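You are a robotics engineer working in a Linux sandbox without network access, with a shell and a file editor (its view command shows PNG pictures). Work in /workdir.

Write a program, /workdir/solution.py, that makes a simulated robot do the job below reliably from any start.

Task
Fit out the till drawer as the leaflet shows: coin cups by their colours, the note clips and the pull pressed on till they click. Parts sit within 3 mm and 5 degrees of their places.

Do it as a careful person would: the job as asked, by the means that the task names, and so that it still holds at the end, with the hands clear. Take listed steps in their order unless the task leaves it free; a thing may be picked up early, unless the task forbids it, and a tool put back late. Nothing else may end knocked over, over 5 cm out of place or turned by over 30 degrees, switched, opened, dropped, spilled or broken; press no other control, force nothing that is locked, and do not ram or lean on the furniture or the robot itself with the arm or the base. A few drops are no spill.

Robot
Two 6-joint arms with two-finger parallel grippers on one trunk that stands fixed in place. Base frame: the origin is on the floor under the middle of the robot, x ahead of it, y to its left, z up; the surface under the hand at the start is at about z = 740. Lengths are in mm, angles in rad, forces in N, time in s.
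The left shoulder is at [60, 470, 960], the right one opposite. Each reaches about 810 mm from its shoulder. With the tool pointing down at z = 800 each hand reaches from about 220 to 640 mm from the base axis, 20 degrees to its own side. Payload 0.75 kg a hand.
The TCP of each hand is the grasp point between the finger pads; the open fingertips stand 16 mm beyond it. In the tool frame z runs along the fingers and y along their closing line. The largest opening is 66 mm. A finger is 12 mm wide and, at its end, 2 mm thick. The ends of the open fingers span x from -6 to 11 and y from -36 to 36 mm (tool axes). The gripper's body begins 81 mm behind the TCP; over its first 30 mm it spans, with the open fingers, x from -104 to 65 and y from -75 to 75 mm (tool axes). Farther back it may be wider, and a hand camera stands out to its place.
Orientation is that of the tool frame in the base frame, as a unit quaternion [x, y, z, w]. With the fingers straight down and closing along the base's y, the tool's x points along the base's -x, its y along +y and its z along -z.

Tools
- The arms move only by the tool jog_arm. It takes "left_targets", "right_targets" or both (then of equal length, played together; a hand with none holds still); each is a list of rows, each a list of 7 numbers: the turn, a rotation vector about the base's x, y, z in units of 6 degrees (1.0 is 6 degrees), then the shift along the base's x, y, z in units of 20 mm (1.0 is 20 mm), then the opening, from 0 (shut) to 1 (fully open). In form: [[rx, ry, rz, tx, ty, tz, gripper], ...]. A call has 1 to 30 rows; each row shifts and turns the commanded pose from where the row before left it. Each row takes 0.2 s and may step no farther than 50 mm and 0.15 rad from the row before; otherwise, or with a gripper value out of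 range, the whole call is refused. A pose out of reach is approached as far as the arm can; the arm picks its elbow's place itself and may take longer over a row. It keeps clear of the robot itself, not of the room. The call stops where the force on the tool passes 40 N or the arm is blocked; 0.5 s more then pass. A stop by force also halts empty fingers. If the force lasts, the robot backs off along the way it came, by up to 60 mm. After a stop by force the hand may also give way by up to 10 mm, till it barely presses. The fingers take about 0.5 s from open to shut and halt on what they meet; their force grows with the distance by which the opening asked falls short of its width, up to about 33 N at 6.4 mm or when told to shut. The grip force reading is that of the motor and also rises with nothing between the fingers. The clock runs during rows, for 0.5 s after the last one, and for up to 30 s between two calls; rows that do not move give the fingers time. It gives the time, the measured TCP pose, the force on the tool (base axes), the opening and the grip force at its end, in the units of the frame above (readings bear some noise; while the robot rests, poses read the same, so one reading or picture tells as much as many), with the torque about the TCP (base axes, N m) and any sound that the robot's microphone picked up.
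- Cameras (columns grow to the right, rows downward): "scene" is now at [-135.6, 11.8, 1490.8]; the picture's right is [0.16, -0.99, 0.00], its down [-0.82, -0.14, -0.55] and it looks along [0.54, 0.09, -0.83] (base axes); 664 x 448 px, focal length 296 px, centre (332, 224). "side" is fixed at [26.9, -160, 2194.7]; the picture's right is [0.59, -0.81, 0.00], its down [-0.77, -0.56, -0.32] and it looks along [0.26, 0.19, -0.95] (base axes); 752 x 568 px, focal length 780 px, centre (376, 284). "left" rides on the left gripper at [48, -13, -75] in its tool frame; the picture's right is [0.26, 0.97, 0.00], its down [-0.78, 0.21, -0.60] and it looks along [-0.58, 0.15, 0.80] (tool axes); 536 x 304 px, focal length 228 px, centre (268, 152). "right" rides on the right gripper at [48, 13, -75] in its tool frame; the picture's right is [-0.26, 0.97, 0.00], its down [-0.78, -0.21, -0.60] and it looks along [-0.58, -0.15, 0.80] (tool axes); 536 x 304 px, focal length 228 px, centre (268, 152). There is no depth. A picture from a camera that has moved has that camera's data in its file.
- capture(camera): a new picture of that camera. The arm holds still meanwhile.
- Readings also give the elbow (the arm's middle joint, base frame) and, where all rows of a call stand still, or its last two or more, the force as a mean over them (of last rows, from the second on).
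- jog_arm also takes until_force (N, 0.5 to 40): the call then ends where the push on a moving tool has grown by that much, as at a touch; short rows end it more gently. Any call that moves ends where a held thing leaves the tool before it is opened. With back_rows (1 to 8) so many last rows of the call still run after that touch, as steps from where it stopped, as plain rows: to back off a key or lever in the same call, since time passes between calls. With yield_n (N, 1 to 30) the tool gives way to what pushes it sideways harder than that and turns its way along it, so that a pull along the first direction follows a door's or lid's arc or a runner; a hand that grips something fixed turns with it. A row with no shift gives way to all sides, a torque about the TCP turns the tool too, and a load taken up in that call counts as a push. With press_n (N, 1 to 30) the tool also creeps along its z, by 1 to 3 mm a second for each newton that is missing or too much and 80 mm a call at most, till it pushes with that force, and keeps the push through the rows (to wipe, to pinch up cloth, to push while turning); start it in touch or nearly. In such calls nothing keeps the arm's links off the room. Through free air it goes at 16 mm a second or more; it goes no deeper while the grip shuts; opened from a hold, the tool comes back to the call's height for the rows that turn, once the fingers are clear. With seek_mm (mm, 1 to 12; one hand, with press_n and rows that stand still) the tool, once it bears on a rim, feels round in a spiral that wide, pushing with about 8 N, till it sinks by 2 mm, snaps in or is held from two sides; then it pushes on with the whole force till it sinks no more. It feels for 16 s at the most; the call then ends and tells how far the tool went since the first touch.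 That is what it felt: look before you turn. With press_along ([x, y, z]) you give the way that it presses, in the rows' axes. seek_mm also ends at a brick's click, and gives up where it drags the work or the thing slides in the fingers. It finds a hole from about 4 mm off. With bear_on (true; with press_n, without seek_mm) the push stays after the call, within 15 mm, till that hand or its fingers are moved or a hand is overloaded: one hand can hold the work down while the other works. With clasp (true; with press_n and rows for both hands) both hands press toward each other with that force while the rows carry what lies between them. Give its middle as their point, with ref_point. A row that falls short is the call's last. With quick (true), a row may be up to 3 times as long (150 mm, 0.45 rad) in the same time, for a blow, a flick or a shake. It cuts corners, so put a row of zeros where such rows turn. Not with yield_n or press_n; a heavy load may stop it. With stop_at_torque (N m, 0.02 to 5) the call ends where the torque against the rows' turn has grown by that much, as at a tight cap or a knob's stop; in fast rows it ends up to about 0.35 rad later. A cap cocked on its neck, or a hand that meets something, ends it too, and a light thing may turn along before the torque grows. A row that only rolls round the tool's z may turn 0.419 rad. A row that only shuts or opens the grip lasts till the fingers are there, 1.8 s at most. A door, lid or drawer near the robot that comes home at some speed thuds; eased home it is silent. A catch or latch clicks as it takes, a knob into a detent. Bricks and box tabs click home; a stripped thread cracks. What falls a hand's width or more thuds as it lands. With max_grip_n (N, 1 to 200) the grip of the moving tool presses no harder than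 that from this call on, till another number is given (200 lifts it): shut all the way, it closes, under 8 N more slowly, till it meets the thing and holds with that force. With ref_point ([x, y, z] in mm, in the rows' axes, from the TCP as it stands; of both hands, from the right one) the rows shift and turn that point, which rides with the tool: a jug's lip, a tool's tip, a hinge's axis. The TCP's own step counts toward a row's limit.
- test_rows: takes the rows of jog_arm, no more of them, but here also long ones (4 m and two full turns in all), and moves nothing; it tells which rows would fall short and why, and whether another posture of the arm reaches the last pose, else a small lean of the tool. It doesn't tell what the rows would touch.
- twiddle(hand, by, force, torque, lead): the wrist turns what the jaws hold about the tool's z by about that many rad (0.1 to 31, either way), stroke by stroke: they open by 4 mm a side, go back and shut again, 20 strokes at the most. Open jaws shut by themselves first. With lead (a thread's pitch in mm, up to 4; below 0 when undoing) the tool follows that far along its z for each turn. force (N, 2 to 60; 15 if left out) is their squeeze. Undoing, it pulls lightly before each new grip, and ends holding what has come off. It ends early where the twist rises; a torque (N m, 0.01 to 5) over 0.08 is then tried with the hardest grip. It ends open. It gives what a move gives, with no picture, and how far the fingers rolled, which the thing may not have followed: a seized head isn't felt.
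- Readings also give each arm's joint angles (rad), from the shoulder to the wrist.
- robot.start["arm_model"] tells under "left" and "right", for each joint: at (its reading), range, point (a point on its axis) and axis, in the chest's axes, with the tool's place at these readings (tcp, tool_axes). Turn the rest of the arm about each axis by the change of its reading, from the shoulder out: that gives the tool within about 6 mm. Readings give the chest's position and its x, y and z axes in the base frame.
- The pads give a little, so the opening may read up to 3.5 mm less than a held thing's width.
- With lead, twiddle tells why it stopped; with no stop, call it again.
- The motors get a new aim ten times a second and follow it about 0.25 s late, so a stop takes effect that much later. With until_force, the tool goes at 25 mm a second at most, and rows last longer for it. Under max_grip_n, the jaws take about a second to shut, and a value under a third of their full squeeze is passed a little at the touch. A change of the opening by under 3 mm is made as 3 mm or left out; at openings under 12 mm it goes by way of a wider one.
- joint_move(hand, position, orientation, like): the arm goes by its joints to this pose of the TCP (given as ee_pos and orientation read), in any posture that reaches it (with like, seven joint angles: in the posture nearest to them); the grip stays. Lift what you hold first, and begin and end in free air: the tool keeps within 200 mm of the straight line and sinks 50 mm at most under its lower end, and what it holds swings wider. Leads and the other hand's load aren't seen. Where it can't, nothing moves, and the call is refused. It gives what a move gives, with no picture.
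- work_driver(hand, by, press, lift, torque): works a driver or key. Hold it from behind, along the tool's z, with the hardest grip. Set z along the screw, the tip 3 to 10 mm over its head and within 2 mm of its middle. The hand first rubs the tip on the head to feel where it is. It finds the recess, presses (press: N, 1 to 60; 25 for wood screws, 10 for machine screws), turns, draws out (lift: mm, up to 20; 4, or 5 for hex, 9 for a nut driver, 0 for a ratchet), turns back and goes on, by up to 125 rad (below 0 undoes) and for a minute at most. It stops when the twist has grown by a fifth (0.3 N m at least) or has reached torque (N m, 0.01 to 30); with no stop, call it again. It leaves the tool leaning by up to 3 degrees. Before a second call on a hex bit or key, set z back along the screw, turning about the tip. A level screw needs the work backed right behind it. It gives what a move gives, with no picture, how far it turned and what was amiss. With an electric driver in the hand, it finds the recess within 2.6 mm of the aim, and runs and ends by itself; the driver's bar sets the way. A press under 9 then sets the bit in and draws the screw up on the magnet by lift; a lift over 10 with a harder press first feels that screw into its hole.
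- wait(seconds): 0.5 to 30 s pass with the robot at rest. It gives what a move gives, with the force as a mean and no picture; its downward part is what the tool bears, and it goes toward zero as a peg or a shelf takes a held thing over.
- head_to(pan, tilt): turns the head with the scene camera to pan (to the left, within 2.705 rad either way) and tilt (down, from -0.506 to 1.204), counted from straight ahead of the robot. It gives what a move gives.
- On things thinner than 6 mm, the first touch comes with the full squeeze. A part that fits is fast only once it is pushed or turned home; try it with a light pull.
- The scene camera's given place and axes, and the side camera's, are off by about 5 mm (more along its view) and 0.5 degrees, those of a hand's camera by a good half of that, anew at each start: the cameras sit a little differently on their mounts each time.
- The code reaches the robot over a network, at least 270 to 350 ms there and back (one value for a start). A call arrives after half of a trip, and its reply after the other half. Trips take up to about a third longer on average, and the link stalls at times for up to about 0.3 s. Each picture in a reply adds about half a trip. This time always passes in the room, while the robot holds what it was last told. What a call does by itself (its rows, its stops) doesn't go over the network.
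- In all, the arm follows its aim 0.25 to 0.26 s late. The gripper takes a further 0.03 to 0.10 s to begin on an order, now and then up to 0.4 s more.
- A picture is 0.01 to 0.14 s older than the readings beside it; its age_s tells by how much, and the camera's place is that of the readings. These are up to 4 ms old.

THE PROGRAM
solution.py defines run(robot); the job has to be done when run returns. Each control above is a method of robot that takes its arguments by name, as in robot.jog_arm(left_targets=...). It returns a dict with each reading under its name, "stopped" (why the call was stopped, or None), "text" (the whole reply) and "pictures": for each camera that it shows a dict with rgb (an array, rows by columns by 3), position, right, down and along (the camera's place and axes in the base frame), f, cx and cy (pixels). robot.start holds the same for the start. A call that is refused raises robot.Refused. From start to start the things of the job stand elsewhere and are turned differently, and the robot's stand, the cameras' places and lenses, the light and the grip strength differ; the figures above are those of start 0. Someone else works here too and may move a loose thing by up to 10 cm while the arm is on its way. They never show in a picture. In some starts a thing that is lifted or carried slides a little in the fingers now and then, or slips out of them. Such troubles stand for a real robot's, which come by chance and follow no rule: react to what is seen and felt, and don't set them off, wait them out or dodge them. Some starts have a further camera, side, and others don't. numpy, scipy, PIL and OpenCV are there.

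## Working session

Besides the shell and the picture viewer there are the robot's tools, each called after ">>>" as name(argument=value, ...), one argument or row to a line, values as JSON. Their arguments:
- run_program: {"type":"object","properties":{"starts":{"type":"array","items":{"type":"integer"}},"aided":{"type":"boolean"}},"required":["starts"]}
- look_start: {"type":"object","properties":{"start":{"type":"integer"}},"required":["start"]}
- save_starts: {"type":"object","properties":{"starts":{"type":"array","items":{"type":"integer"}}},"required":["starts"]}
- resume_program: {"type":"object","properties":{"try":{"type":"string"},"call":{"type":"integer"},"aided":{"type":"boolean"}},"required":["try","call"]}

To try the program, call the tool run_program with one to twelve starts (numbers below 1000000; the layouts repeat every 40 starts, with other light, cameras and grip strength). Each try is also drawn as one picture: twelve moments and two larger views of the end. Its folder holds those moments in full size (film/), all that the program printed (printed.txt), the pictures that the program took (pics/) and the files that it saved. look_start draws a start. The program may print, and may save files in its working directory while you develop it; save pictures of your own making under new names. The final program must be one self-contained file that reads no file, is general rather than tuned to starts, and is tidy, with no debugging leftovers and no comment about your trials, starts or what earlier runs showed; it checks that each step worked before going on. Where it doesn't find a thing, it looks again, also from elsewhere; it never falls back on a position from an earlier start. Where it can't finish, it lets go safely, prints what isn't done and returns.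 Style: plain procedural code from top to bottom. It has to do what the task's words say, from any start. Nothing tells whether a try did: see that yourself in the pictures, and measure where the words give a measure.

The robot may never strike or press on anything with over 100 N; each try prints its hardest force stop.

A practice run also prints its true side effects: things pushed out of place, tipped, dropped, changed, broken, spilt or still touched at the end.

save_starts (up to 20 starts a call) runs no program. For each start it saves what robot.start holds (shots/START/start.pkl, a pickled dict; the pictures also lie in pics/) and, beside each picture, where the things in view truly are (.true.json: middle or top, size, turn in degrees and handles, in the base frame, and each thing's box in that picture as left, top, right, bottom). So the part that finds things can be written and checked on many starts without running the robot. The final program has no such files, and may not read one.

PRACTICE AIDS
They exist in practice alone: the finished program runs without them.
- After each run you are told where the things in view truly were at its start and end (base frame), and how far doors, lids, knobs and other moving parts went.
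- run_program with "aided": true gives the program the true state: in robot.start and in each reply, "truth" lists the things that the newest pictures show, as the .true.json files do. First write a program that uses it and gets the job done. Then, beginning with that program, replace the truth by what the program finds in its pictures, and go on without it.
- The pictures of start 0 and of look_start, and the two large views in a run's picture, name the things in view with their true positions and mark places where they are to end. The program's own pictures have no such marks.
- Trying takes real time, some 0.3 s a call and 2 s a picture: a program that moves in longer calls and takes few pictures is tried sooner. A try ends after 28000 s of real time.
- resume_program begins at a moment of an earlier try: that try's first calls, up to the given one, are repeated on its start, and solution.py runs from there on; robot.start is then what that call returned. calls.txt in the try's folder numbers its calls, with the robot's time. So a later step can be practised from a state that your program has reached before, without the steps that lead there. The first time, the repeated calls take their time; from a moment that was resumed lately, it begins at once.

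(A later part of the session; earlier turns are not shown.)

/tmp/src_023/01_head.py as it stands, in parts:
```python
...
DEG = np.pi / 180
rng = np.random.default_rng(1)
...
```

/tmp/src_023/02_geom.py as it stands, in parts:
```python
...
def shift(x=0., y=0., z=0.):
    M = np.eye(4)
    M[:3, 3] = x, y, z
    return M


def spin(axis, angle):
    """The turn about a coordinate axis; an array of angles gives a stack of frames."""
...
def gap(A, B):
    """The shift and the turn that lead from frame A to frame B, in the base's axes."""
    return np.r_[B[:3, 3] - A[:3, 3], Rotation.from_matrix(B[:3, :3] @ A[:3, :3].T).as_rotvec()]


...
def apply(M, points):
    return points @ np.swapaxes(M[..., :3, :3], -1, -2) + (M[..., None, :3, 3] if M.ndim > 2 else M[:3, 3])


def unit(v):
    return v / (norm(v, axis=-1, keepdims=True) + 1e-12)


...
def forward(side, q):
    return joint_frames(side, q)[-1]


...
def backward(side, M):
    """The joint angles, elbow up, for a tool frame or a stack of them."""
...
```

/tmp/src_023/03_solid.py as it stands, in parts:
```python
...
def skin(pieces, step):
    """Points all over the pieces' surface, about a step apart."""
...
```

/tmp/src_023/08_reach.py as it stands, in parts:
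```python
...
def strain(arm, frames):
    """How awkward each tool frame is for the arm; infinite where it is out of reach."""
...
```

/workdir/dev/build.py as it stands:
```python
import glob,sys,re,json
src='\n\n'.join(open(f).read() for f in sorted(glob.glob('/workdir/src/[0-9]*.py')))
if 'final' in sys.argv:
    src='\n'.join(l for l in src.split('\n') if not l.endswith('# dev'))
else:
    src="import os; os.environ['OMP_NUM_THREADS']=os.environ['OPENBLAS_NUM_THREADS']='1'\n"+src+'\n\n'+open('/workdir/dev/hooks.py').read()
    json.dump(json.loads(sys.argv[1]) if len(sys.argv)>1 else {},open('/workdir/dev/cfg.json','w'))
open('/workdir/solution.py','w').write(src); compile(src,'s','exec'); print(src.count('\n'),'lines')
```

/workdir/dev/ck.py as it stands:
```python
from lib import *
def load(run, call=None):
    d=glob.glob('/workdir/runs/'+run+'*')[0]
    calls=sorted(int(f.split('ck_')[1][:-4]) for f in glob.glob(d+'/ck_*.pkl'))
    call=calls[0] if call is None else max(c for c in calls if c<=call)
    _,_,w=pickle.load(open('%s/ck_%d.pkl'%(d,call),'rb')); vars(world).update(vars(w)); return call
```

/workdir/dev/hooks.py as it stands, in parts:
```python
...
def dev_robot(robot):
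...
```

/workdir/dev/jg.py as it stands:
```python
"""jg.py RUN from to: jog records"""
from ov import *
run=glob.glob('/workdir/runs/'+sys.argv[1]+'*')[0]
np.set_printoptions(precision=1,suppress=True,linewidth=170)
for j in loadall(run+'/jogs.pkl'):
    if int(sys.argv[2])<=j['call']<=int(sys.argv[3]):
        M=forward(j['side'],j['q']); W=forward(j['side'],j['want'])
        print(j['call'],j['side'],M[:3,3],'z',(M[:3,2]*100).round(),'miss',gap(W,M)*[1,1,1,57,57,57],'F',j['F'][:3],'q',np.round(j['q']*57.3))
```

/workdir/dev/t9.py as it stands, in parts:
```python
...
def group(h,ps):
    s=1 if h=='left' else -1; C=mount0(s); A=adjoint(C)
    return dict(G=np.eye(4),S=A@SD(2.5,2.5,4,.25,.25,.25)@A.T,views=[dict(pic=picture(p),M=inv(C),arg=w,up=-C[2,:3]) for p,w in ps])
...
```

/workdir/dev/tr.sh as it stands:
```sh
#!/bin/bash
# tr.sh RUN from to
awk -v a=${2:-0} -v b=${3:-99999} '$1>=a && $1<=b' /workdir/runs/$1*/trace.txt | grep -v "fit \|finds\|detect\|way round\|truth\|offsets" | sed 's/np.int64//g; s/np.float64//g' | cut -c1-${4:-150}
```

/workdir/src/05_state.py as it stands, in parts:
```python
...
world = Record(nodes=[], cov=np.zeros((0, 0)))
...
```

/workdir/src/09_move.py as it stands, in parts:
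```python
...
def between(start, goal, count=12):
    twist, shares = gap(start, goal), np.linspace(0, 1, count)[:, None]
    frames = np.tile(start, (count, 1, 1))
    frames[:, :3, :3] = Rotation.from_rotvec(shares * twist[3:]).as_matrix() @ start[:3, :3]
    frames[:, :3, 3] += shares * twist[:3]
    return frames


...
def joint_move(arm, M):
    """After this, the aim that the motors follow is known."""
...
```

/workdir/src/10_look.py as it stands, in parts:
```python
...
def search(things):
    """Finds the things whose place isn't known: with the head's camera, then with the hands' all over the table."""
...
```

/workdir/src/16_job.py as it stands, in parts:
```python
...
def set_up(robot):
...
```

```bash
cd /workdir/dev && ./tr.sh 040_start101 817 885 170; grep "truth.*pull\|truth.*front" ../runs/040_start101/trace.txt | awk '$1>=840 && $1<=885'; ls ../runs/040_start101/v | sort -n | awk '$1+0>=840 && $1+0<=870' | tr '\n' ' '
```

```text
817 1631 RESULT note clip True True [-0.59 -0.34  0.1 ] [-0.45 -0.05  0.8 ]
817 1631 STEP 18 pull cpu 60 real 1826
817 1631 pick cost 11.04 ['pull', 'right'] [(26), 13]
821 1638   reply jog_arm None {'right hand out of reach, approached as far as the arm can': "row 2 (row 2: the arm would meet the robot's body; short by 13.0 mm and 0.0 r
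826 1646 closed right pull 10.0 9.2
827 1648 direct [inf inf]
827 1648 change 10.33 12.77
837 1668 closed left pull 10.0 9.2
840 1675 direct [inf 2.9]
840 1675 change 17.53 inf
845 1687 doubt 2.52
847 1691 doubt 0.94
849 1698 doubt 0.75
854 1704 aim [  0.23 -11.17   0.83] [  0.28 -11.11   1.07]
857 1708 aim [ -1.09 -10.99  -0.01] [ -1.02 -10.86   0.26]
859 1711 aim [ -0.08 -11.61  -0.19] [  0.08 -11.25   0.22]
862 1726 pressed 6.11 [-6.6, 12.3, 3.4]
864 1726 height [ 1.16 -6.37  0.08] [ 1.29 -6.01  0.25]
865 1729 pressed 20.63 [3.2, -9.0, -4.3]
867 1729 height [  1.45 -20.23  -5.76] [  1.62 -19.88  -5.16]
870 1731 doubt 0.96
872 1736 doubt 0.52
875 1739 aim [ -0.37 -12.38   4.22] [ -0.26 -12.19   4.59]
878 1743 aim [  0.45 -10.6    0.74] [  0.6  -10.27   0.97]
880 1747 aim [  0.71 -10.94  -0.52] [  0.82 -10.68  -0.41]
883 1761 pressed 5.86 [-5.1, 10.1, 2.1]
885 1761 height [ 1.66 -6.62 -0.67] [ 1.85 -6.33  0.24]
859 1711     truth before oak front [-3.3 -0.6 -1. ] -98.0 90
859 1711     truth before brass pull [-3.1 -0.5  1.3] 82.0 93
864 1726     truth pressed oak front [-2.8 -0.6 -1. ] -98.0 90
864 1726     truth pressed brass pull [-3.6 -0.4  1.5] 82.0 93
867 1729     truth pressed oak front [-3.  -0.6 -1. ] -98.0 90
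867 1729     truth pressed brass pull [-3.6 -0.9  0.8] 82.0 94
880 1747     truth before oak front [-3.3 -0.4 -1. ] -98.0 90
880 1747     truth before brass pull [-3.6 -1.1  0.9] 82.0 94
885 1761     truth pressed oak front [-3.7 -0.  -1. ] -98.0 90
885 1761     truth pressed brass pull [-3.8 -0.3  1.1] 82.0 94
843.png 845.png 847.png 849.png 851.png 853.png 854.png 856.png 857.png 859.png 863.png 864.png 866.png 867.png 869.png 870.png 
```

```bash
cd /workdir/dev && for r in 97 98 100 104 105 107; do echo $r; awk '/STEP 18/{f=1} f' ../runs/040_start$r/trace.txt | grep "truth before.*pull\|truth before.*front" | head -4 | cut -c1-80; done; python3 ov.py 040_start101 2 0.6 845 847 849 859 872 864:130:60
```

```text
97
905 1740     truth before oak front [ 0.6 -0.3 -0.2] -79.0 90
905 1740     truth before brass pull [ 0.5 -1.   0.7] -79.0 93
98
973 2082     truth before oak front [ 1.  -1.1 -0. ] 174.0 90
973 2082     truth before brass pull [ 0.7 -0.7  1.2] -6.0 92
994 2124     truth before oak front [ 0.6 -0.4 -0. ] 173.0 90
994 2124     truth before brass pull [ 1.1 -0.8 -0.9] -6.0 93
100
852 1746     truth before oak front [-3.9  1.2  0.7] -87.0 90
852 1746     truth before brass pull [-3.5  1.   0.1] -87.0 93
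104
1066 2293     truth before oak front [-1.7 -4.4 -0.5] 97.0 90
1066 2293     truth before brass pull [-1.1 -3.7 -0.1] -83.0 93
105
945 1920     truth before oak front [ 1.1 -1.2  0.9] -88.0 90
945 1920     truth before brass pull [ 1.  -1.3  0.3] -88.0 94
974 1951     truth before oak front [ 0.7 -1.5  0.9] -88.0 90
974 1951     truth before brass pull [ 0.2 -1.5  2.2] -89.0 94
107
962 1965     truth before oak front [ 1.2 -0.2  0.6] -85.0 90
962 1965     truth before brass pull [ 2.  -0.2  0.8] 95.0 93
```

View /workdir/v/m.png

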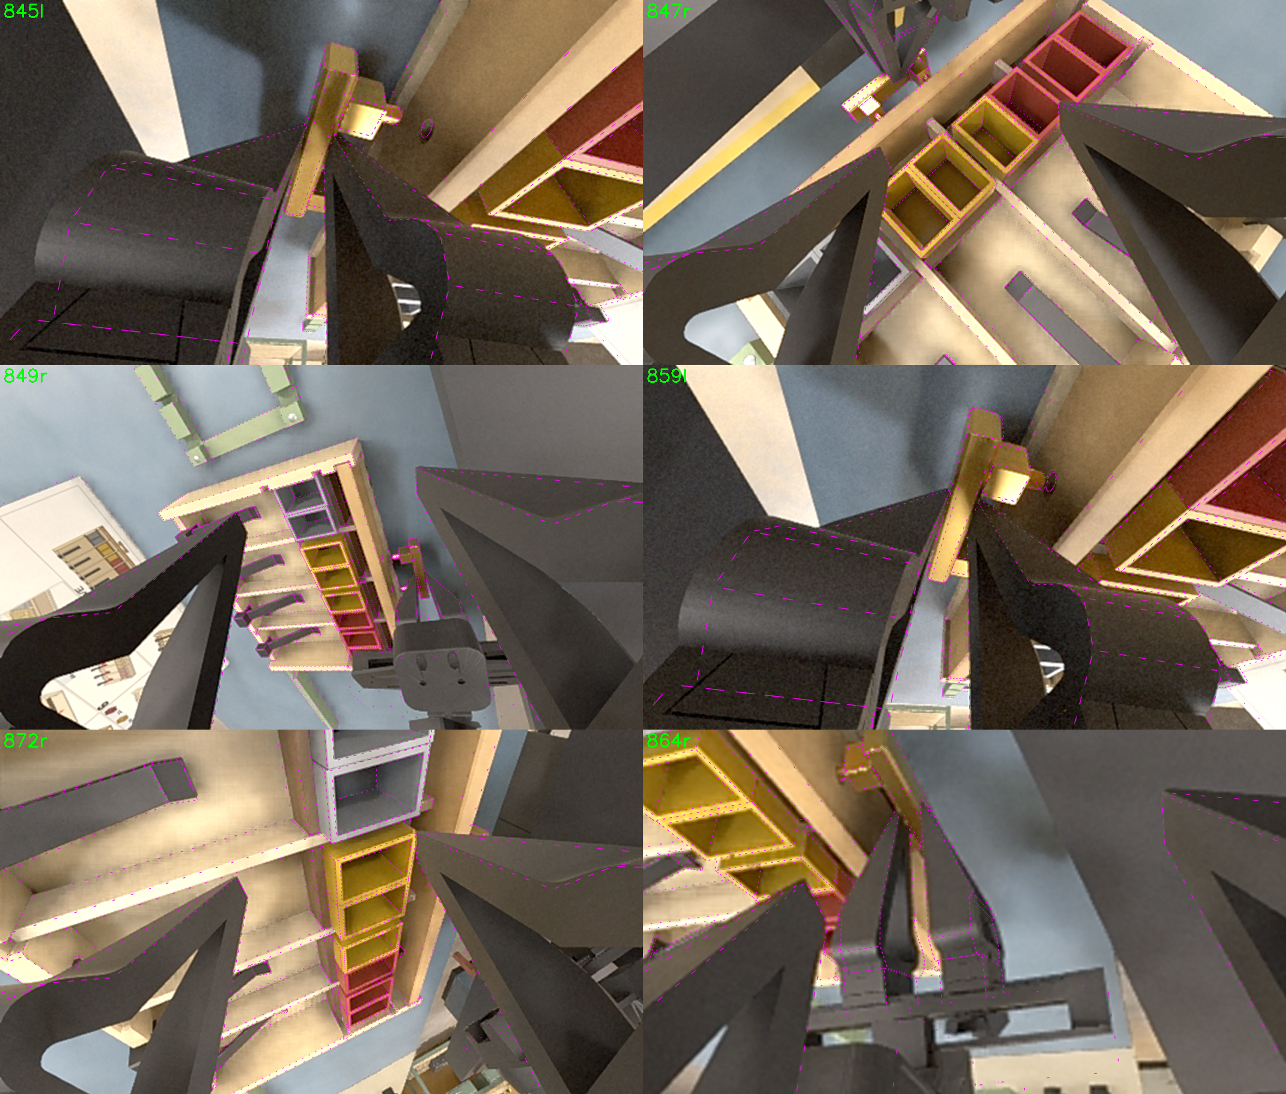

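```bash
cd /workdir/dev && awk '$1>=840 && $1<=860' ../runs/040_start101/trace.txt | grep " fit " | cut -c1-70; python3 ov.py 040_start101 2 0.75 845:220:10 845:220:10r 849:200:100 847:100:0; grep -n "def pull_shape" -A10 ../src/04_shapes.py; grep -n "def front_shape" -A12 ../src/04_shapes.py
```

```text
843 1684     fit l box  n99 s0.71 w0.67 u1 d0.9 
843 1684     fit l pull  n140 s0.36 w0.31 u2 d1.7 BAD
843 1684     fit l pull again n143 s0.37 w0.31 u1 d2.0 BAD
843 1684     fit l pull again n141 s0.37 w0.32 u1 d2.8 BAD
845 1687     fit l box  n85 s0.47 w0.34 u1 d0.7 BAD
845 1687     fit l box again n85 s0.50 w0.38 u0 d0.8 BAD
845 1687     fit l box again n85 s0.48 w0.35 u0 d1.0 BAD
845 1687     fit l pull  n140 s0.37 w0.35 u3 d2.8 BAD
845 1687     fit l pull again n144 s0.39 w0.37 u2 d3.3 
845 1687     fit l pull again n144 s0.39 w0.37 u2 d4.3 BAD
847 1691     fit r box  n104 s0.74 w0.68 u2 d0.9 
847 1691     fit r pull  n168 s0.57 w0.52 u1 d0.4 
847 1691     fit r pull again n170 s0.56 w0.51 u1 d0.6 
847 1691     fit r pull again n169 s0.56 w0.50 u0 d0.3 
849 1698     fit r box  n246 s0.63 w0.52 u0 d0.4 
849 1698     fit r box again n245 s0.63 w0.52 u1 d0.5 
849 1698     fit r pull  n122 s0.54 w0.49 u0 d0.2 
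849 1698     fit r pull again n122 s0.54 w0.48 u1 d0.3 
849 1698     fit r pull again n120 s0.53 w0.47 u0 d2.7 
851 1700     fit r box  n160 s0.69 w0.61 u1 d0.4 
851 1700     fit r pull  n130 s0.60 w0.56 u1 d0.6 
851 1700     fit r pull again n130 s0.60 w0.57 u1 d0.8 
853 1704     fit l box  n87 s0.50 w0.29 u0 d0.2 BAD
853 1704     fit l box again n86 s0.51 w0.30 u0 d0.3 BAD
853 1704     fit l box again n88 s0.50 w0.29 u0 d0.6 BAD
853 1704     fit l pull  n142 s0.45 w0.41 u8 d1.0 
853 1704     fit l pull again n140 s0.52 w0.45 u6 d1.3 
853 1704     fit l pull again n142 s0.50 w0.46 u2 d3.0 
854 1704     fit r box  n139 s0.69 w0.62 u5 d0.5 
854 1704     fit r pull  n123 s0.54 w0.49 u0 d0.3 
854 1704     fit r pull again n121 s0.54 w0.47 u0 d0.4 
854 1704     fit r pull again n121 s0.56 w0.50 u0 d1.0 
856 1708     fit l box  n92 s0.47 w0.24 u0 d0.4 BAD
856 1708     fit l box again n93 s0.48 w0.26 u0 d0.5 BAD
856 1708     fit l box again n97 s0.40 w0.19 u1 d3.4 BAD
856 1708     fit l pull  n143 s0.44 w0.43 u2 d0.3 
856 1708     fit l pull again n141 s0.49 w0.47 u2 d0.5 
856 1708     fit l pull again n142 s0.47 w0.42 u1 d1.4 
857 1708     fit r box  n139 s0.70 w0.61 u1 d0.2 
857 1708     fit r pull  n120 s0.56 w0.51 u0 d0.3 
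857 1708     fit r pull again n120 s0.57 w0.52 u1 d0.4 
857 1708     fit r pull again n122 s0.58 w0.52 u0 d1.4 
859 1711     fit l box  n85 s0.44 w0.25 u1 d0.5 BAD
859 1711     fit l box again n84 s0.45 w0.26 u0 d0.6 BAD
859 1711     fit l box again n87 s0.44 w0.26 u0 d0.9 BAD
55:def pull_shape():
56-    """The pegs point to +y; the posts end at y = 7."""
57-    bar = [(-10 + y * a, z * b) for y, z in [(5, 6), (3, 7.8)] for a in (-1, 1) for b in (-1, 1)]
58-    return solid([prism(bar, X, -38, 38)] + [block(x - 6, x + 6, -5, 7, -6, 6) for x in (-24, 24)]
59-                 + [prism(octagon(x, 0, 2.8), Y, 7, 15) for x in (-24, 24)], 'brass')
60-
61-
62-def rail_shape():
63-    return solid([block(-107, 107, -4.6, 4.6, 0, 27.3), block(-107, 107, 4.6, 34, 0, 4.3)], 'green')
64-
65-
37:def front_shape():
38-    """Origin in the middle; the holes face -y."""
39-    return solid([block(-145, 145, -6, 6, -23, 23)], 'oak', holes=[prism(octagon(x, 0, 3.4), Y, -6.1, -5) for x in (-24, 24)])
40-
41-
42-def cup_shape(colour):
43-    """Origin in the middle."""
44-    return solid([block(-16, 16, -24.5, 24.5, -20, -17)] + [block(13 * s, 16 * s, -24.5, 24.5, -17, 20) for s in (-1, 1)]
45-                 + [block(-13, 13, 21.5 * s, 24.5 * s, -17, 20) for s in (-1, 1)], colour)
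46-
47-
48-def clip_shape():
49-    """Origin between the jaws' roots; the tongue points to -y."""
```

View /workdir/v/m.png

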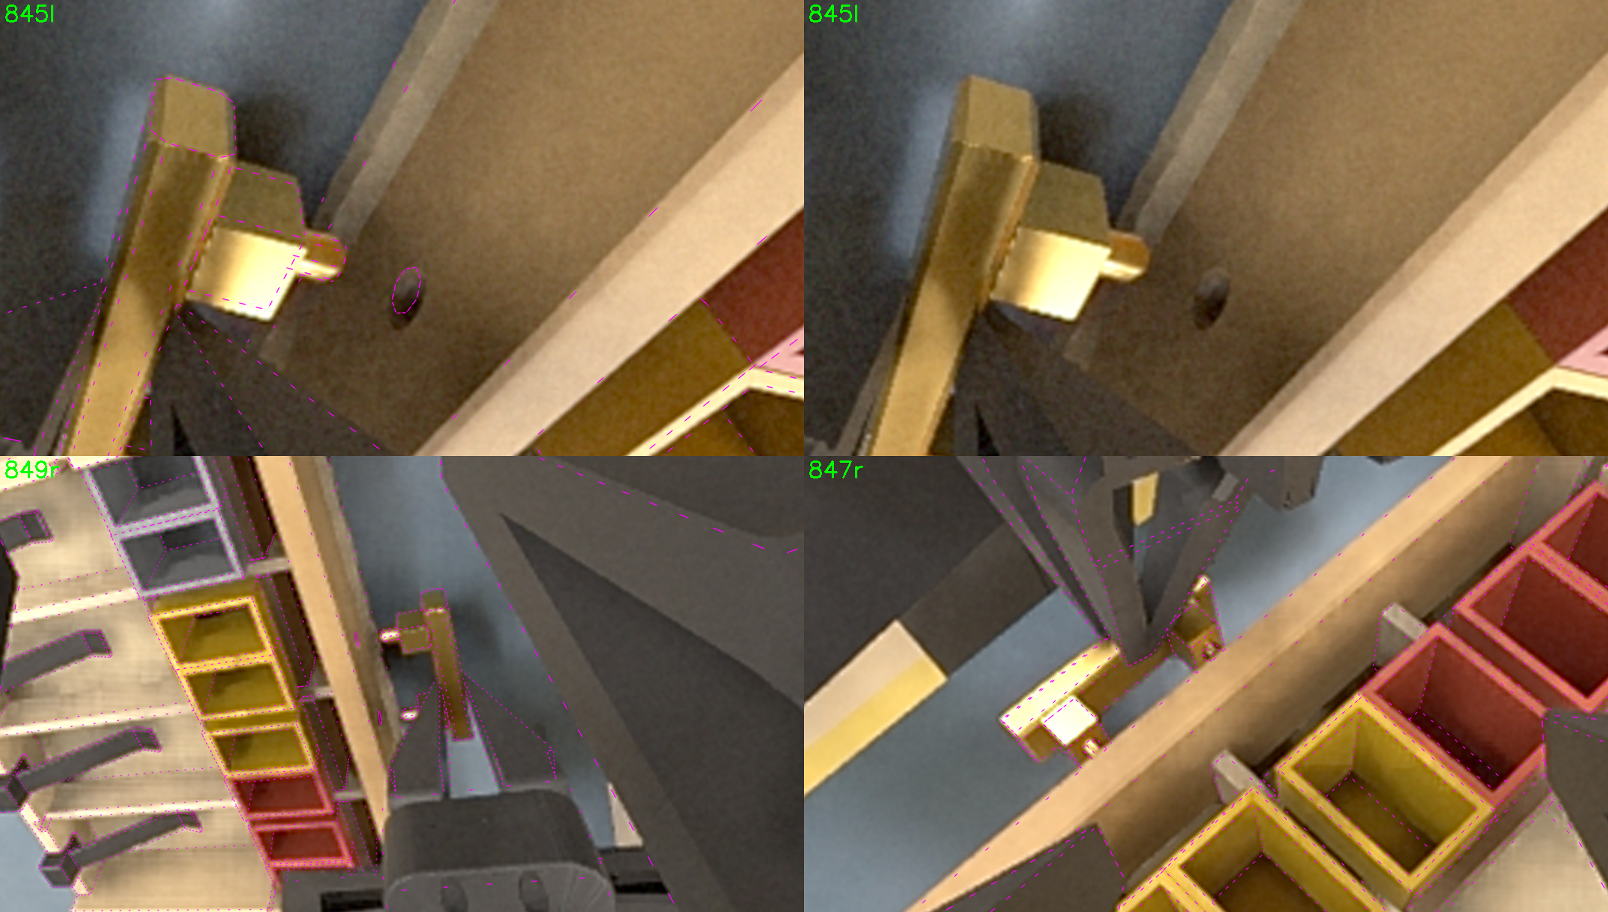

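```bash
cd /workdir/dev && ./tr.sh 040_start101 1028 1042 200; python3 jg.py 040_start101 1032 1039;  ./tr.sh 040_start105 910 997 230; python3 jg.py 040_start105 920 934
```

```text
1029 2008 aim [ -0.34 -11.91  -0.63] [ -0.12 -11.33  -0.35]
1032 2023 pressed 4.67 [-5.7, 11.4, 2.7]
1033 2023 height [ 0.22 -4.28  0.05] [ 0.36 -3.92  0.45]
1038 2032 box grip right 10 15.0
1038 2032 TROUBLE the fingers did not close on the box as they should
1041 2038 pressed 21.85 [3.7, -8.1, -4.4]
1032 1 [ 252.1 -100.9  788.3] z [  4. -31. -95.] miss [-5.5 -0.1  0.  -0.2  0.4  0.2] F [-5.7 11.4  2.7] q [ 70.  51.  64.   5.  48. -33.]
1034 -1 [ 490.7 -147.2  838.8] z [  -3.    4. -100.] miss [ -5.3  -3.2 -16.7  -0.1   0.8  -0.3] F [-6.8 -5.3  0.7] q [ 36.  45.  63.   3.  72. -48.]
1036 -1 [ 496.8 -145.9  809.8] z [  -2.    3. -100.] miss [ 0.6 -1.2 -0.7 -0.1 -0.2  0.2] F [-2.2 -2.3  1.5] q [ 36.  48.  63.   2.  69. -48.]
1037 -1 [ 495.3 -146.9  787. ] z [  -1.    4. -100.] miss [-1.  -2.1  1.5  0.  -0.2 -0.3] F [ 0.3 -0.3  2.5] q [ 36.  49.  65.   2.  65. -48.]
1039 1 [234.6 -99.5 783.5] z [  3. -31. -95.] miss [-1.2 -0.3 -4.7  0.   0.1  0. ] F [ 3.2 -9.  -4.2] q [ 72.  50.  67.   5.  46. -31.]
910 1867 RESULT note clip True True [-0.55 -0.29 -0.38] [-0.17 -0.14 -0.19]
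910 1867 STEP 18 pull cpu 112 real 1930
910 1867 pick cost 4.97 ['pull', 'right'] [(69), 13]
918 1880 closed right pull 10.0 9.4
919 1882 direct [5.79  inf]
919 1882 change 20.46 10.96
922 1889   reply jog_arm None {'right hand out of reach, approached as far as the arm can': "row 5 (row 5: the arm would meet the robot's body; short by 6.0 mm and 0.0 rad)"}
923 1889 doubt 1.01
925 1896 doubt 0.76
927 1899 doubt 0.67
930 1908   reply jog_arm None {'right hand out of reach, approached as far as the arm can': "row 1 (row 1: the arm would meet the robot's body; short by 36.0 mm and 0.035 rad)"}
932 1908 aim [  2.35 -20.59  40.8 ] [  2.68 -20.39  42.29]
933 1911   reply jog_arm None {'right hand out of reach, approached as far as the arm can': "row 1 (row 1: the arm would meet the robot's body; short by 38.0 mm and 0.035 rad)"}
935 1911 aim [  2.38 -20.59  40.8 ] [  2.7  -20.4   42.28]
936 1913   reply jog_arm None {'right hand out of reach, approached as far as the arm can': "row 1 (row 1: the arm would meet the robot's body; short by 22.0 mm and 0.017 rad)"}
937 1913 aim [  2.38 -20.59  40.8 ] [  2.7  -20.4   42.28]
938 1915   reply jog_arm None {'right hand out of reach, approached as far as the arm can': "row 1 (row 1: the arm would meet the robot's body; short by 17.0 mm and 0.017 rad)"}
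939 1915 aim [  2.38 -20.59  40.8 ] [  2.7  -20.4   42.28]
940 1916   reply jog_arm None {'right hand out of reach, approached as far as the arm can': "row 1 (row 1: the arm would meet the robot's body; short by 17.0 mm and 0.017 rad)"}
941 1916 aim [  2.38 -20.59  40.8 ] [  2.7  -20.4   42.28]
942 1918   reply jog_arm None {'right hand out of reach, approached as far as the arm can': "row 1 (row 1: the arm would meet the robot's body; short by 17.0 mm and 0.017 rad)"}
943 1918 aim [  2.38 -20.59  40.8 ] [  2.7  -20.4   42.28]
944 1920   reply jog_arm None {'right hand out of reach, approached as far as the arm can': "row 1 (row 1: the arm would meet the robot's body; short by 16.0 mm and 0.017 rad)"}
945 1920 aim [  2.38 -20.59  40.8 ] [  2.7  -20.4   42.28]
946 1922   reply jog_arm None {'right hand out of reach, approached as far as the arm can': "row 1 (row 1: the arm would meet the robot's body; short by 17.0 mm and 0.0 rad)"}
947 1923   reply jog_arm None {'right hand out of reach, approached as far as the arm can': "row 1 (row 1: the arm would meet the robot's body; short by 5.0 mm and 0.017 rad)"}
948 1924 pressed 18.28 [-2.0, -3.8, 0.0]
950 1924 height [  6.34 -18.22  35.14] [  6.9  -17.78  37.57]
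951 1928 pressed 33.54 [0.7, -0.2, -2.6]
953 1928 height [ -0.6  -32.99  65.29] [  0.94 -32.4   71.71]
954 1931   reply jog_arm None {'right hand out of reach, approached as far as the arm can': "row 3 (row 3: the arm would meet the robot's body; short by 5.0 mm and 0.0 rad)"}
956 1931 doubt 0.6
958 1936 doubt 0.55
959 1938   reply jog_arm None {'right hand out of reach, approached as far as the arm can': "row 1 (row 1: the arm would meet the robot's body; short by 36.0 mm and 0.087 rad)"}
961 1938 aim [  6.77 -30.42  54.06] [  8.   -29.75  59.15]
962 1941   reply jog_arm None {'right hand out of reach, approached as far as the arm can': "row 1 (row 1: the arm would meet the robot's body; short by 35.0 mm and 0.087 rad)"}
964 1941 aim [  6.63 -30.35  54.18] [  7.85 -29.71  59.22]
965 1943   reply jog_arm None {'right hand out of reach, approached as far as the arm can': "row 1 (row 1: the arm would meet the robot's body; short by 15.0 mm and 0.052 rad)"}
966 1943 aim [  7.27 -30.35  54.03] [  8.44 -29.7   58.91]
967 1945   reply jog_arm None {'right hand out of reach, approached as far as the arm can': "row 1 (row 1: the arm would meet the robot's body; short by 14.0 mm and 0.035 rad)"}
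968 1945 aim [  7.91 -30.74  54.33] [  8.9  -30.26  58.52]
969 1947   reply jog_arm None {'right hand out of reach, approached as far as the arm can': "row 3 (row 3: the arm would meet the robot's body; short by 8.0 mm and 0.017 rad)"}
970 1947 aim [ 11.01 -32.31  57.49] [ 11.4  -31.96  59.37]
971 1949   reply jog_arm None {'right hand out of reach, approached as far as the arm can': "row 1 (row 1: the arm would meet the robot's body; short by 15.0 mm and 0.035 rad)"}
972 1949 aim [ 11.01 -32.31  57.49] [ 11.4  -31.96  59.37]
973 1951   reply jog_arm None {'right hand out of reach, approached as far as the arm can': "row 1 (row 1: the arm would meet the robot's body; short by 17.0 mm and 0.035 rad)"}
974 1951 aim [ 11.01 -32.31  57.49] [ 11.4  -31.96  59.37]
974 1951 TROUBLE the pull does not go in
984 1994   reply jog_arm None {'heard': 'thud'}
986 2003   reply jog_arm None {'right hand out of reach, approached as far as the arm can': "row 4 (row 4: the arm would meet the robot's body; short by 10.0 mm and 0.017 rad)"}
986 2003 pick cost 5.18 ['pull', 'right'] [(69), 13]
987 2004   reply jog_arm None {'right hand out of reach, approached as far as the arm can': "row 1 (row 1: the arm would meet the robot's body; short by 20.0 mm and 0.052 rad)"}
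988 2004 TROUBLE no clear way for the right arm
988 2004 pick cost 5.18 ['pull', 'right'] [(69), 13]
988 2004 TROUBLE no clear way for the right arm
988 2004 pick cost 5.18 ['pull', 'right'] [(69), 13]
988 2004 TROUBLE no clear way for the right arm
988 2004 pick cost 5.18 ['pull', 'right'] [(69), 13]
988 2004 TROUBLE no clear way for the right arm
988 2004 pick cost 5.83 ['pull', 'right'] [(69), 13]
989 2010   reply jog_arm stopped in row 3 (right hand): the force on the tool passed its limit at 48 N (the readings are from after the stop) (hand on the robot's body); the commanded pose is now the measured one {'stops so far': 
989 2010 TROUBLE stopped in row 3 (right hand): the force on the tool passed its limit at 48 N (the readings are from after the stop) (hand on the robot's body); the commanded pose is now the measured one
989 2010 pick cost 5.51 ['pull', 'right'] [(69), 13]
990 2011   reply joint_move None {'stops so far': '1, the hardest at 48 N'}
991 2013   reply jog_arm None {'right hand out of reach, approached as far as the arm can': "row 2 (row 2: the arm would meet the robot's body; short by 42.0 mm and 0.017 rad)", 'stops so far': '1, the hardest at 48 N'}
992 2013 TROUBLE no clear way for the right arm
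992 2013 pick cost 5.6 ['pull', 'right'] [(69), 13]
993 2016   reply jog_arm None {'right hand out of reach, approached as far as the arm can': "row 1 (row 1: the arm would meet the robot's body; short by 39.0 mm and 0.035 rad)", 'stops so far': '1, the hardest at 48 N'}
995 2018   reply jog_arm None {'right hand out of reach, approached as far as the arm can': "row 1 (row 1: the arm would meet the robot's body; short by 26.0 mm and 0.035 rad)", 'stops so far': '1, the hardest at 48 N'}
996 2018 TROUBLE the pull is not where it was
997 2020   reply jog_arm None {'right hand out of reach, approached as far as the arm can': "row 1 (row 1: the arm would meet the robot's body; short by 32.0 mm and 0.052 rad)", 'stops so far': '1, the hardest at 48 N'}
920 -1 [187.5 -86.4 855.9] z [   1.    0. -100.] miss [-1.4 -1.6 -0.8 -0.5  0.1  0.3] F [-1.8 -5.6 -0.5] q [ 72.  19. 105.  -1.  56. -15.]
922 -1 [190.6 -85.6 829.2] z [   2.    2. -100.] miss [-1.9 -0.5 41.3 -0.6  0.1  0.3] F [0.2 0.5 2.1] q [ 72.  22. 107.  -1.  50. -15.]
924 1 [286.2  59.7 976.7] z [-23.  -2. -97.] miss [ 0.7 12.8  1.5  1.1  2.   0.2] F [-4.5  5.6 -2. ] q [ 56.  27.  68.  12.  91. -77.]
926 1 [282.3  23.2 901.9] z [-72. -22. -66.] miss [-1.5  1.2 -4.9  1.6 -0.1  0.1] F [-3.7  3.   0.1] q [ 48.  46.  61.  43.  96. -81.]
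928 1 [299.9  26.3 908.5] z [   2.   -5. -100.] miss [-1.1 -0.6  1.8  0.2  0.7 -1.1] F [-3.4  6.3 -0.4] q [  61.   31.   75.    1.   72. -125.]
930 -1 [190.6 -85.7 829.1] z [   2.    2. -100.] miss [-10.9  -2.8  41.2  -1.1   0.1   0.4] F [0.7 0.2 1.5] q [ 71.  22. 107.  -1.  50. -15.]
933 -1 [190.6 -85.7 829.1] z [   2.    2. -100.] miss [-10.8  -2.8  41.2  -1.1   0.1   0.4] F [0.1 0.3 1.5] q [ 71.  22. 107.  -1.  50. -15.]
```

```bash
cd /workdir/dev && grep -h "out of reach" ../runs/03[5-9]*/trace.txt ../runs/040*/trace.txt | grep -v "^9[2-9][0-9] \(18\|19\|20\)" | sed 's/.*arm can.: //' | cut -c1-230 | awk '{k=$0; gsub(/[0-9.]+/,"",k); if(s[k]++<6) print}' | head -30; grep -c "robot's body" ../runs/0[23]*/trace.txt ../runs/040*/trace.txt | grep -v ":0" ; cat ../src/05_state.py; grep -n "def hand_shape" -A22 ../src/04_shapes.py; ls e*.py; cat exp.py
```

```text
'row 3 (row 3: joint 2 at its end (1 is at the shoulder); short by 0.0 mm and 0.0 rad)', 'heard': 'thud, thud'}
'row 1 (row 1: joint 2 at its end (1 is at the shoulder); short by 0.0 mm and 0.0 rad)'}
'row 1 (row 1: joint 2 at its end (1 is at the shoulder); short by 0.0 mm and 0.0 rad)'}
'row 2 (row 2: joint 2 at its end (1 is at the shoulder); short by 0.0 mm and 0.0 rad)', 'stops so far': '1, the hardest at 40 N'}
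'row 7 (row 7: joint 2 at its end (1 is at the shoulder); short by 0.0 mm and 0.0 rad)', 'stops so far': '1, the hardest at 40 N'}
'row 3 (row 3: joint 2 at its end (1 is at the shoulder); short by 0.0 mm and 0.0 rad)', 'stops so far': '1, the hardest at 40 N'}
"row 3 (row 3: the arm would meet the robot's body; short by 4.0 mm and 0.0 rad)"}
'row 4 (row 4: joint 2 at its end (1 is at the shoulder); short by 0.0 mm and 0.0 rad)', 'heard': 'snap'}
"row 2 (row 2: the arm would meet the robot's body; short by 13.0 mm and 0.0 rad)"}
"row 9 (row 9: the arm would meet the robot's body; short by 19.0 mm and 0.122 rad)"}
"row 6 (row 6: the arm would meet the robot's body; short by 8.0 mm and 0.017 rad)"}
"row 2 (row 2: the arm would meet the robot's body; short by 4.0 mm and 0.017 rad)"}
"row 7 (row 7: the arm would meet the robot's body; short by 14.0 mm and 0.035 rad)"}
'row 13 (row 13: joint 6 at its end (1 is at the shoulder); short by 5.0 mm and 0.052 rad)', 'stops so far': '1, the hardest at 48 N'}
'row 9 (row 9: joint 2 at its end (1 is at the shoulder); short by 0.0 mm and 0.0 rad)', 'heard': 'snap'}
"row 1 (row 1: the arm can't take that pose from this posture; short by 0.0 mm and 0.052 rad)"}
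../runs/022_start50/trace.txt:1
../runs/023_start90/trace.txt:2
../runs/024_start80/trace.txt:1
../runs/024_start85/trace.txt:1
../runs/039_start93/trace.txt:1
../runs/040_start101/trace.txt:1
../runs/040_start102/trace.txt:3
../runs/040_start105/trace.txt:28
../runs/040_start98/trace.txt:1
# ---------------------------------------------------------------- what is known, and how well

world = Record(nodes=[], cov=np.zeros((0, 0)))


def spread_of(mm, degrees):
    return np.diag(np.r_[np.broadcast_to(mm, 3), np.broadcast_to(degrees, 3) * DEG] ** 2)


def add_node(name, parent, M, spread, shape=None, **more):
    """Something with six unknowns in the filter. Its frame M is counted from its parent's and is None till found."""
    n = len(world.cov)
    node = Record(name=name, parent=parent, M=M, shape=shape, slot=slice(n, n + 6), side=0, **more)
    world.nodes.append(node)
    world.cov = np.pad(world.cov, (0, 6))
    doubt(node, spread)
    return node


def doubt(node, spread):
    world.cov[node.slot] = world.cov[:, node.slot] = 0
    world.cov[node.slot, node.slot] = spread


def pose(node):
    return np.eye(4) if node is None else pose(node.parent) @ node.M


def known(node):
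    return node is None or node.M is not None and known(node.parent)


def loosen(thing, spread, about=None):
    """Adds doubt about the thing's place, counted in the given frame, else in the base's axes at the thing."""
    M = pose(thing)
    turn = adjoint(inv(M) @ (shift(*M[:3, 3]) if about is None else about))
    world.cov[thing.slot, thing.slot] += turn @ spread @ turn.T


def put(thing, parent, M, spread, about=None):
    """Takes the thing to be at frame M and to go with the parent from now on."""
    thing.parent, thing.M = parent, inv(pose(parent)) @ M
    doubt(thing, 0)
    loosen(thing, spread, about)


def sway(node):
    """How the node's frame moves, as a twist in the base frame, with each of the filter's unknowns."""
    J = np.zeros((6, len(world.cov)))
    while node is not None:
        if node.side:
            J[:, node.slot] = J[:, node.play.slot] = joint_twists(node.side, backward(node.side, node.M))
        else:
            J[:, node.slot] = adjoint(pose(node))
        node = node.parent
    return J


def relation(thing, viewer):
    """How the thing's frame, seen from the viewer, moves with the unknowns; and the spread that this gives."""
    J = adjoint(inv(pose(thing))) @ (sway(thing) - sway(viewer))
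    return J, J @ world.cov @ J.T + spread_of(.02, .01)


def learn(thing, viewer, fit):
    """Takes a fit of the thing in the viewer's picture into the filter."""
    J, spread = relation(thing, viewer)
    gain = world.cov @ J.T @ inv(np.eye(6) + fit.info @ (spread + spread_of(.08, .04)))
    change = gain @ fit.pull
    world.cov = world.cov - gain @ fit.info @ J @ world.cov
    world.cov = (world.cov + world.cov.T) / 2
    for node in world.nodes:
        if node.side:
            node.offset = node.offset + change[node.slot]
            node.slack = node.slack + change[node.play.slot]
            node.M = forward(node.side, node.q + node.offset + node.slack)
        elif node.M is not None:
            node.M = node.M @ frame_of(change[node.slot])


def camera_frame(shot):
    M = shift(*shot['position'])
    M[:3, :3] = Rotation.from_matrix(np.array([shot['right'], shot['down'], shot['along']]).T).as_matrix()
    return M


def sharpen(side, q, point, place):
    """The joint angles next to q that bring a point of the tool to the place read for it."""
    near = apply(forward(side, q), point)
    return q + np.linalg.pinv(joint_twists(side, q, near)[:3]) @ (place - near)


def read_joints(reply, name, side):
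    return sharpen(side, np.delete(np.array(reply[name + '_joint angles'], float), 2), np.zeros(3), reply[name + '_ee_pos'])


def add_arm(name, side, start):
    q = read_joints(start, name, side)
    arm = add_node(name, None, forward(side, q), spread_of(np.array([1, .7, .7]) * DEG, (2.2, 2.2, 2.8)), hand_shape(side),
                   q=q, offset=np.zeros(6), slack=np.zeros(6), width=66., opening=66., held=None, parked=False, sweep=())
    arm.side, arm.play = side, add_node(name + ' play', None, None, spread_of(0, 0))
    arm.camera = add_node(name, arm, inv(arm.M) @ camera_frame(start['pictures'][name]), spread_of((2.5, 2.5, 5), .4))
    arm.camera.pic, arm.lens = picture(start['pictures'][name]), arm.camera.M[:3, 3].copy()
    arm.fingers = [add_node(name + ' finger', arm, shift(y=33 * s), spread_of(.15, .15), finger_shape(s)) for s in (-1, 1)]
    skins = [finger.shape.skin for finger in arm.fingers] + [arm.shape.skin]
    arm.skin = np.vstack(skins)
    arm.spreads = np.repeat([[0, -1, 0], [0, 1, 0], [0, 0, 0]], [len(points) for points in skins], 0)
    arm.margins = np.clip(-arm.skin[:, Z] - 15, 0, 60) / 10
    return arm


def take_readings(reply):
    """Counts clicks and brings the arms' frames up to date. A joint that has moved has a new share of its play."""
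    world.clicks += any(sound in str(reply.get('heard')) for sound in ('click', 'snap'))
    for arm in world.arms:
        q, arm.width = read_joints(reply, arm.name, arm.side), reply[arm.name + '_width']
        travel = np.abs(q - arm.q)
        if travel.max() > .004:
            arm.slack = np.zeros(6)
            doubt(arm.play, spread_of(.03 * DEG, .09))
            world.cov[arm.slot, arm.slot] += min(travel.max(), 1) * spread_of(.01 * DEG, .03)
        arm.q, arm.M = q, forward(arm.side, q + arm.offset + arm.slack)
        for finger, s in zip(arm.fingers, (-1, 1)):
            finger.M[Y, 3] = s * arm.width / 2
86:def hand_shape(side):
87-    return solid([block(-24, 24, -75, 75, -112, -81), block(-30, 30, -32, 32, -215, -112),
88-                  block(24, 65, -15 * side - 12, -15 * side + 12, -95, -73),
89-                  prism([(-24, -100), (-66, -100), (-92, -88), (-106, -118), (-70, -140), (-24, -140)], Y, -23, 23)], 'black', 7)
e1.py
e2.py
e3.py
e30.py
e31.py
e32.py
e33.py
ex.py
exp.py
"""exp.py FILE: builds solution.py = src + hooks + FILE (which redefines run)"""
import sys,os
os.system("python3 /workdir/dev/build.py '%s'"%(sys.argv[2] if len(sys.argv)>2 else '{}'))
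open('/workdir/solution.py','a').write('\n'+open(sys.argv[1]).read())
```

```bash
cd /workdir && cat > dev/e34.py <<'E'
def run(robot):
    raw = robot; robot = dev_robot(robot); set_up(robot); out = []
    arm = world.arms[1]
    joint_move(arm, shift(350, -150, 950) @ spin(Y, np.pi))
    M0 = forward(-1, arm.aim)
    while len(out) < 400:
        t = rng.uniform(-np.pi, np.pi, 2)
        R = spin(Z, t[0]) @ spin(Y, np.pi - rng.uniform(0, .9) * (len(out) % 3 > 0)) @ spin(Z, t[1])
        y = rng.uniform(-250, 50)
        if len(out) % 2: A, d = shift(340, y, rng.uniform(750, 860)) @ R, np.array([-240., 0, 0])
        else: A, d = shift(rng.uniform(100, 230), y, 960) @ R, np.array([0, 0, -215.])
        B = shift(*d) @ A
        path = np.vstack([between(M0, A), between(A, B)])
        if (strain(arm, path) == np.inf).any() or np.abs(np.diff(backward(-1, path), axis=0)).max() > .5: continue
        g = gap(M0, A)
        rows = [[*(g[3:] / (6 * DEG)), *(g[:3] / 20), .15], [0, 0, 0, *(d / 20), .15]]
        try: r = raw.test_rows(right_targets=[[float(v) for v in row] for row in rows])
        except raw.Refused as e: r = dict(text='REFUSED ' + str(e))
        out.append((A, d, r['text']))
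    pickle.dump(out, open('probe.pkl', 'wb'))
    for o in out[:3]: print(o[2][:300])
E
python3 dev/exp.py dev/e34.py '{"limit":5000}'
```

```text
2449 lines
```

>>> run_program(
  starts=[105],
  aided=true,
)

```text
start 105: the program ran to its end; ended at 162 s after 405 calls; force stops 0; side effects: none; picture: runs/041_start105/film.png
truly, at the start (base frame, mm): till drawer box middle [491.0, -101.0, 767.0], turned -87.0 degrees; long divider middle [452.0, -325.0, 757.0], turned 4.0 degrees; long divider middle [455.0, -362.0, 757.0], turned 4.0 degrees; short divider middle [458.0, -400.0, 757.0], turned 4.0 degrees; short divider middle [461.0, -438.0, 757.0], turned 4.0 degrees; short divider middle [463.0, -476.0, 757.0], turned 4.0 degrees; oak front middle [449.0, -282.0, 767.0], turned -176.0 degrees; coin cup middle [359.0, 291.0, 760.0], turned -98.0 degrees; coin cup middle [306.0, 367.0, 760.0], turned -160.0 degrees; coin cup middle [477.0, 149.0, 760.0], turned -54.0 degrees; coin cup middle [390.0, 117.0, 760.0], turned -112.0 degrees; coin cup middle [376.0, 367.0, 760.0], turned -126.0 degrees; coin cup middle [281.0, 282.0, 760.0], turned 38.0 degrees; coin cup middle [301.0, 130.0, 760.0], turned -132.0 degrees; coin cup middle [292.0, 203.0, 760.0], turned -74.0 degrees; brass pull middle [320.0, -139.0, 748.0], turned -116.0 degrees
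truly, at the end (base frame, mm): till drawer box middle [491.0, -101.0, 767.0], turned -87.0 degrees; long divider middle [452.0, -325.0, 757.0], turned 4.0 degrees; long divider middle [455.0, -362.0, 757.0], turned 4.0 degrees; short divider middle [458.0, -400.0, 757.0], turned 4.0 degrees; short divider middle [461.0, -438.0, 757.0], turned 4.0 degrees; short divider middle [463.0, -476.0, 757.0], turned 4.0 degrees; oak front middle [449.0, -282.0, 767.0], turned -176.0 degrees; coin cup middle [359.0, 291.0, 760.0], turned -98.0 degrees; coin cup middle [306.0, 367.0, 760.0], turned -160.0 degrees; coin cup middle [477.0, 149.0, 760.0], turned -54.0 degrees; coin cup middle [390.0, 117.0, 760.0], turned -112.0 degrees; coin cup middle [376.0, 367.0, 760.0], turned -126.0 degrees; coin cup middle [281.0, 282.0, 760.0], turned 38.0 degrees; coin cup middle [301.0, 130.0, 760.0], turned -132.0 degrees; coin cup middle [292.0, 203.0, 760.0], turned -74.0 degrees; brass pull middle [320.0, -139.0, 748.0], turned -116.0 degrees
right hand would fall short: row 2 (row 2: the arm would meet the robot's body; short by 4.0 mm and 0.0 rad; no clear posture reaches the last pose from here; it does with the tool turned by [-0.157, 0.209, 0.0] rad about the base axes)
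right hand would fall short: row 2 (row 2: the arm would meet the robot's body; short by 135.0 mm and 0.0 rad; no clear posture reaches the last pose from here)
right hand would fall short: row 2 (row 2: the arm would meet the robot's body; short by 108.0 mm and 0.0 rad; no clear posture reaches the last pose from here)
```

```bash
cd /workdir/dev && cat > t62.py <<'E'
from ck import *
import re
load('040_start105',910)
arm=world.arms[1]
P=pickle.load(open('/workdir/runs/041_start105/probe.pkl','rb'))
D=[]
for A,d,t in P:
    m=re.search(r"short: row 2 \(row 2: the arm would meet the robot's body; short by ([\d.]+) mm",t)
    if m: D.append((shift(*(d-unit(d)*float(m.group(1))))@A,d))
print(len(D))
F=np.array([M for M,d in D]); side=np.array([d[0]!=0 for M,d in D])
pts=apply(F,arm.skin+5*arm.spreads)
def sd(p,x,z):
    a,b=p[...,0]-x,p[...,2]-z
    return np.hypot(np.maximum(a,0),np.maximum(b,0))+np.minimum(np.maximum(a,b),0)
for x,z in [(160,835),(150,835),(160,845),(170,835),(160,825),(150,845),(140,845),(150,855),(165,860)]:
    s=sd(pts,x,z); r=s.min(1); print(x,z,np.percentile(r,[0,5,25,50,75,95,100]).round(1), (np.percentile((s-arm.margins).min(1),[0,5,50,95,100])).round(1))
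s=sd(pts,160,835); k=s.argmin(1); r=s.min(1)
for i in np.argsort(-r)[:14].tolist()+np.argsort(r)[:6].tolist(): print(F[i][:3,3].round(),side[i],r[i].round(1),arm.skin[k[i]].round(),F[i][:3,2].round(2),F[i][:3,0].round(2))
E
python3 t62.py
```

```text
387
160 835 [-11.7   1.4   8.   18.4  31.3  41.7  45.6] [-11.7  -0.5  16.   40.   45.3]
150 835 [-4.5  2.3 10.7 25.4 38.3 49.9 55.2] [-10.5   1.4  22.1  48.1  55.2]
160 845 [-14.5  -7.9   0.1  13.1  26.   37.6  43.4] [-20.5  -8.6  10.6  35.6  43.4]
170 835 [-13.   -0.8   5.   12.7  23.2  33.4  37.1] [-13.   -3.   11.2  31.6  35.5]
160 825 [-3.  10.  15.7 24.3 35.8 45.9 49.1] [-3.   8.4 22.3 44.5 48. ]
150 845 [-14.5  -6.1   3.2  21.2  33.8  46.1  53.3] [-20.5  -7.   17.4  44.2  53.3]
140 845 [-11.8  -6.    7.3  28.9  41.2  54.1  63.1] [-17.8  -6.   24.4  52.6  63.1]
150 855 [-21.8 -16.   -3.2  17.2  29.6  42.   51.4] [-27.8 -16.   12.6  39.7  51.1]
165 860 [-29.5 -21.1 -12.    3.9  16.   27.8  35.8] [-35.5 -22.    0.2  25.6  35.3]
[ 224. -189.  821.] True 45.6 [-18.  19. -26.] [-0.14 -0.1  -0.99] [ 0.  -1.   0.1]
[ 219. -146.  844.] True 45.3 [ 9. -5.  7.] [-0.28  0.44 -0.85] [-0.41  0.75  0.52]
[232.  -7. 815.] True 45.0 [ 19.  25. -38.] [-0. -0. -1.] [-0.06 -1.    0.  ]
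[232. -65. 813.] True 44.8 [ 19.  25. -40.] [ 0.  0. -1.] [-0.03 -1.   -0.  ]
[219.  -7. 790.] True 44.3 [-21.  24. -36.] [-0.38  0.29 -0.88] [ 0.1  -0.93 -0.35]
[ 239. -203.  798.] True 44.2 [ 19. -25. -40.] [ 0.  0. -1.] [-0.36  0.93  0.  ]
[ 240. -209.  796.] True 43.8 [ 24.  75. -81.] [-0.02  0.01 -1.  ] [-0.43 -0.9  -0.  ]
[236.   0. 806.] True 43.7 [ 19.  25. -40.] [-0. -0. -1.] [-0.22 -0.97  0.  ]
[ 238. -193.  803.] True 43.6 [ 19.  25. -40.] [ 0. -0. -1.] [-0.38 -0.92  0.  ]
[ 222. -219.  823.] True 43.5 [-18. -19. -26.] [-0.16  0.25 -0.95] [0.04 0.97 0.25]
[ 223. -121.  824.] True 43.3 [ 15.  17. -21.] [-0.16 -0.36 -0.92] [-0.34 -0.85  0.39]
[ 238. -171.  803.] True 43.3 [ 19.  25. -40.] [ 0.  0. -1.] [-0.43 -0.9  -0.  ]
[ 239. -159.  807.] True 42.9 [ 19.  25. -40.] [ 0.07  0.02 -1.  ] [-0.31 -0.95 -0.04]
[226. -15. 810.] False 42.7 [ 17.  21. -31.] [-0.16 -0.2  -0.97] [-0.28 -0.93  0.24]
[160.   7. 834.] False -11.7 [ 8.  0. 16.] [-0.47 -0.08 -0.88] [-0.01 -1.    0.1 ]
[ 160. -185.  842.] True -5.5 [-2.  0. 16.] [-0.44 -0.37 -0.82] [-0.21 -0.85  0.49]
[ 227. -250.  793.] False -4.5 [-92. -23. -88.] [ 0.17 -0.48 -0.86] [ 0.92 -0.23  0.31]
[ 162. -131.  842.] True -3.4 [-2.  0. 16.] [-0.45 -0.3  -0.84] [ 0.53 -0.85  0.02]
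[172.   9. 839.] False -2.7 [ 8. -3. 12.] [-0.38 -0.19 -0.91] [-0.57  0.82  0.06]
[229.  28. 830.] False -1.8 [-92.  23. -88.] [ 0.63  0.2  -0.75] [ 0.77 -0.11  0.62]
```

```bash
cd /workdir/dev && cat >> t62.py <<'E'
print('----')
zs=np.arange(20,-221,-10.); A=apply(F,np.c_[0*zs,0*zs,zs])
res=[]
for x in range(110,200,5):
  for z in range(770,860,5):
    s=sd(A,x,z); rad=np.percentile(s,1,axis=0); e=(s-rad).min(1); res.append((np.abs(e).mean(),x,z,rad,e,(s-rad).argmin(1)))
res.sort(key=lambda r:r[0])
for r in res[:3]: print(round(r[0],2),r[1],r[2],r[3].round(),np.percentile(r[4],[0,50,90,100]).round(1),np.bincount(r[5]))
E
python3 t62.py | sed -n '/----/,$p'
```

```text
----
16.59 195 855 [-30. -23. -16.  -8.  -3.   4.   6.   9.  10.  15.  17.  18.  23.  28.  33.  36.  44.  53.  61.  67.  74.  82.  90.  96. 102.] [-17.7  16.8  29.2  36.6] [113  16   4  49   7  56  18  25   2  39  10   0   8   7  11   0   0   0   9   0   0   0  10   0   3]
16.66 190 855 [-27. -21. -15.  -8.  -2.   4.  10.  13.  14.  18.  21.  22.  25.  31.  35.  40.  46.  55.  63.  68.  77.  82.  90.  98. 103.] [-19.4  16.8  29.7  40.6] [130  10  10  19  15  24  41  39   3  19  29   2   0  20   1   0   0   0  16   0   0   0   0   6   3]
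16.7 185 855 [-25. -17. -13.  -8.   0.   5.  13.  18.  19.  22.  26.  27.  28.  34.  38.  43.  48.  56.  64.  71.  79.  85.  90.  98. 105.] [-21.   16.5  30.3  42.5] [99 37 13  1 33  3 44 56  8  8 40  4  0 13  4  2  0  0  1  9  5  0  0  1  6]
```

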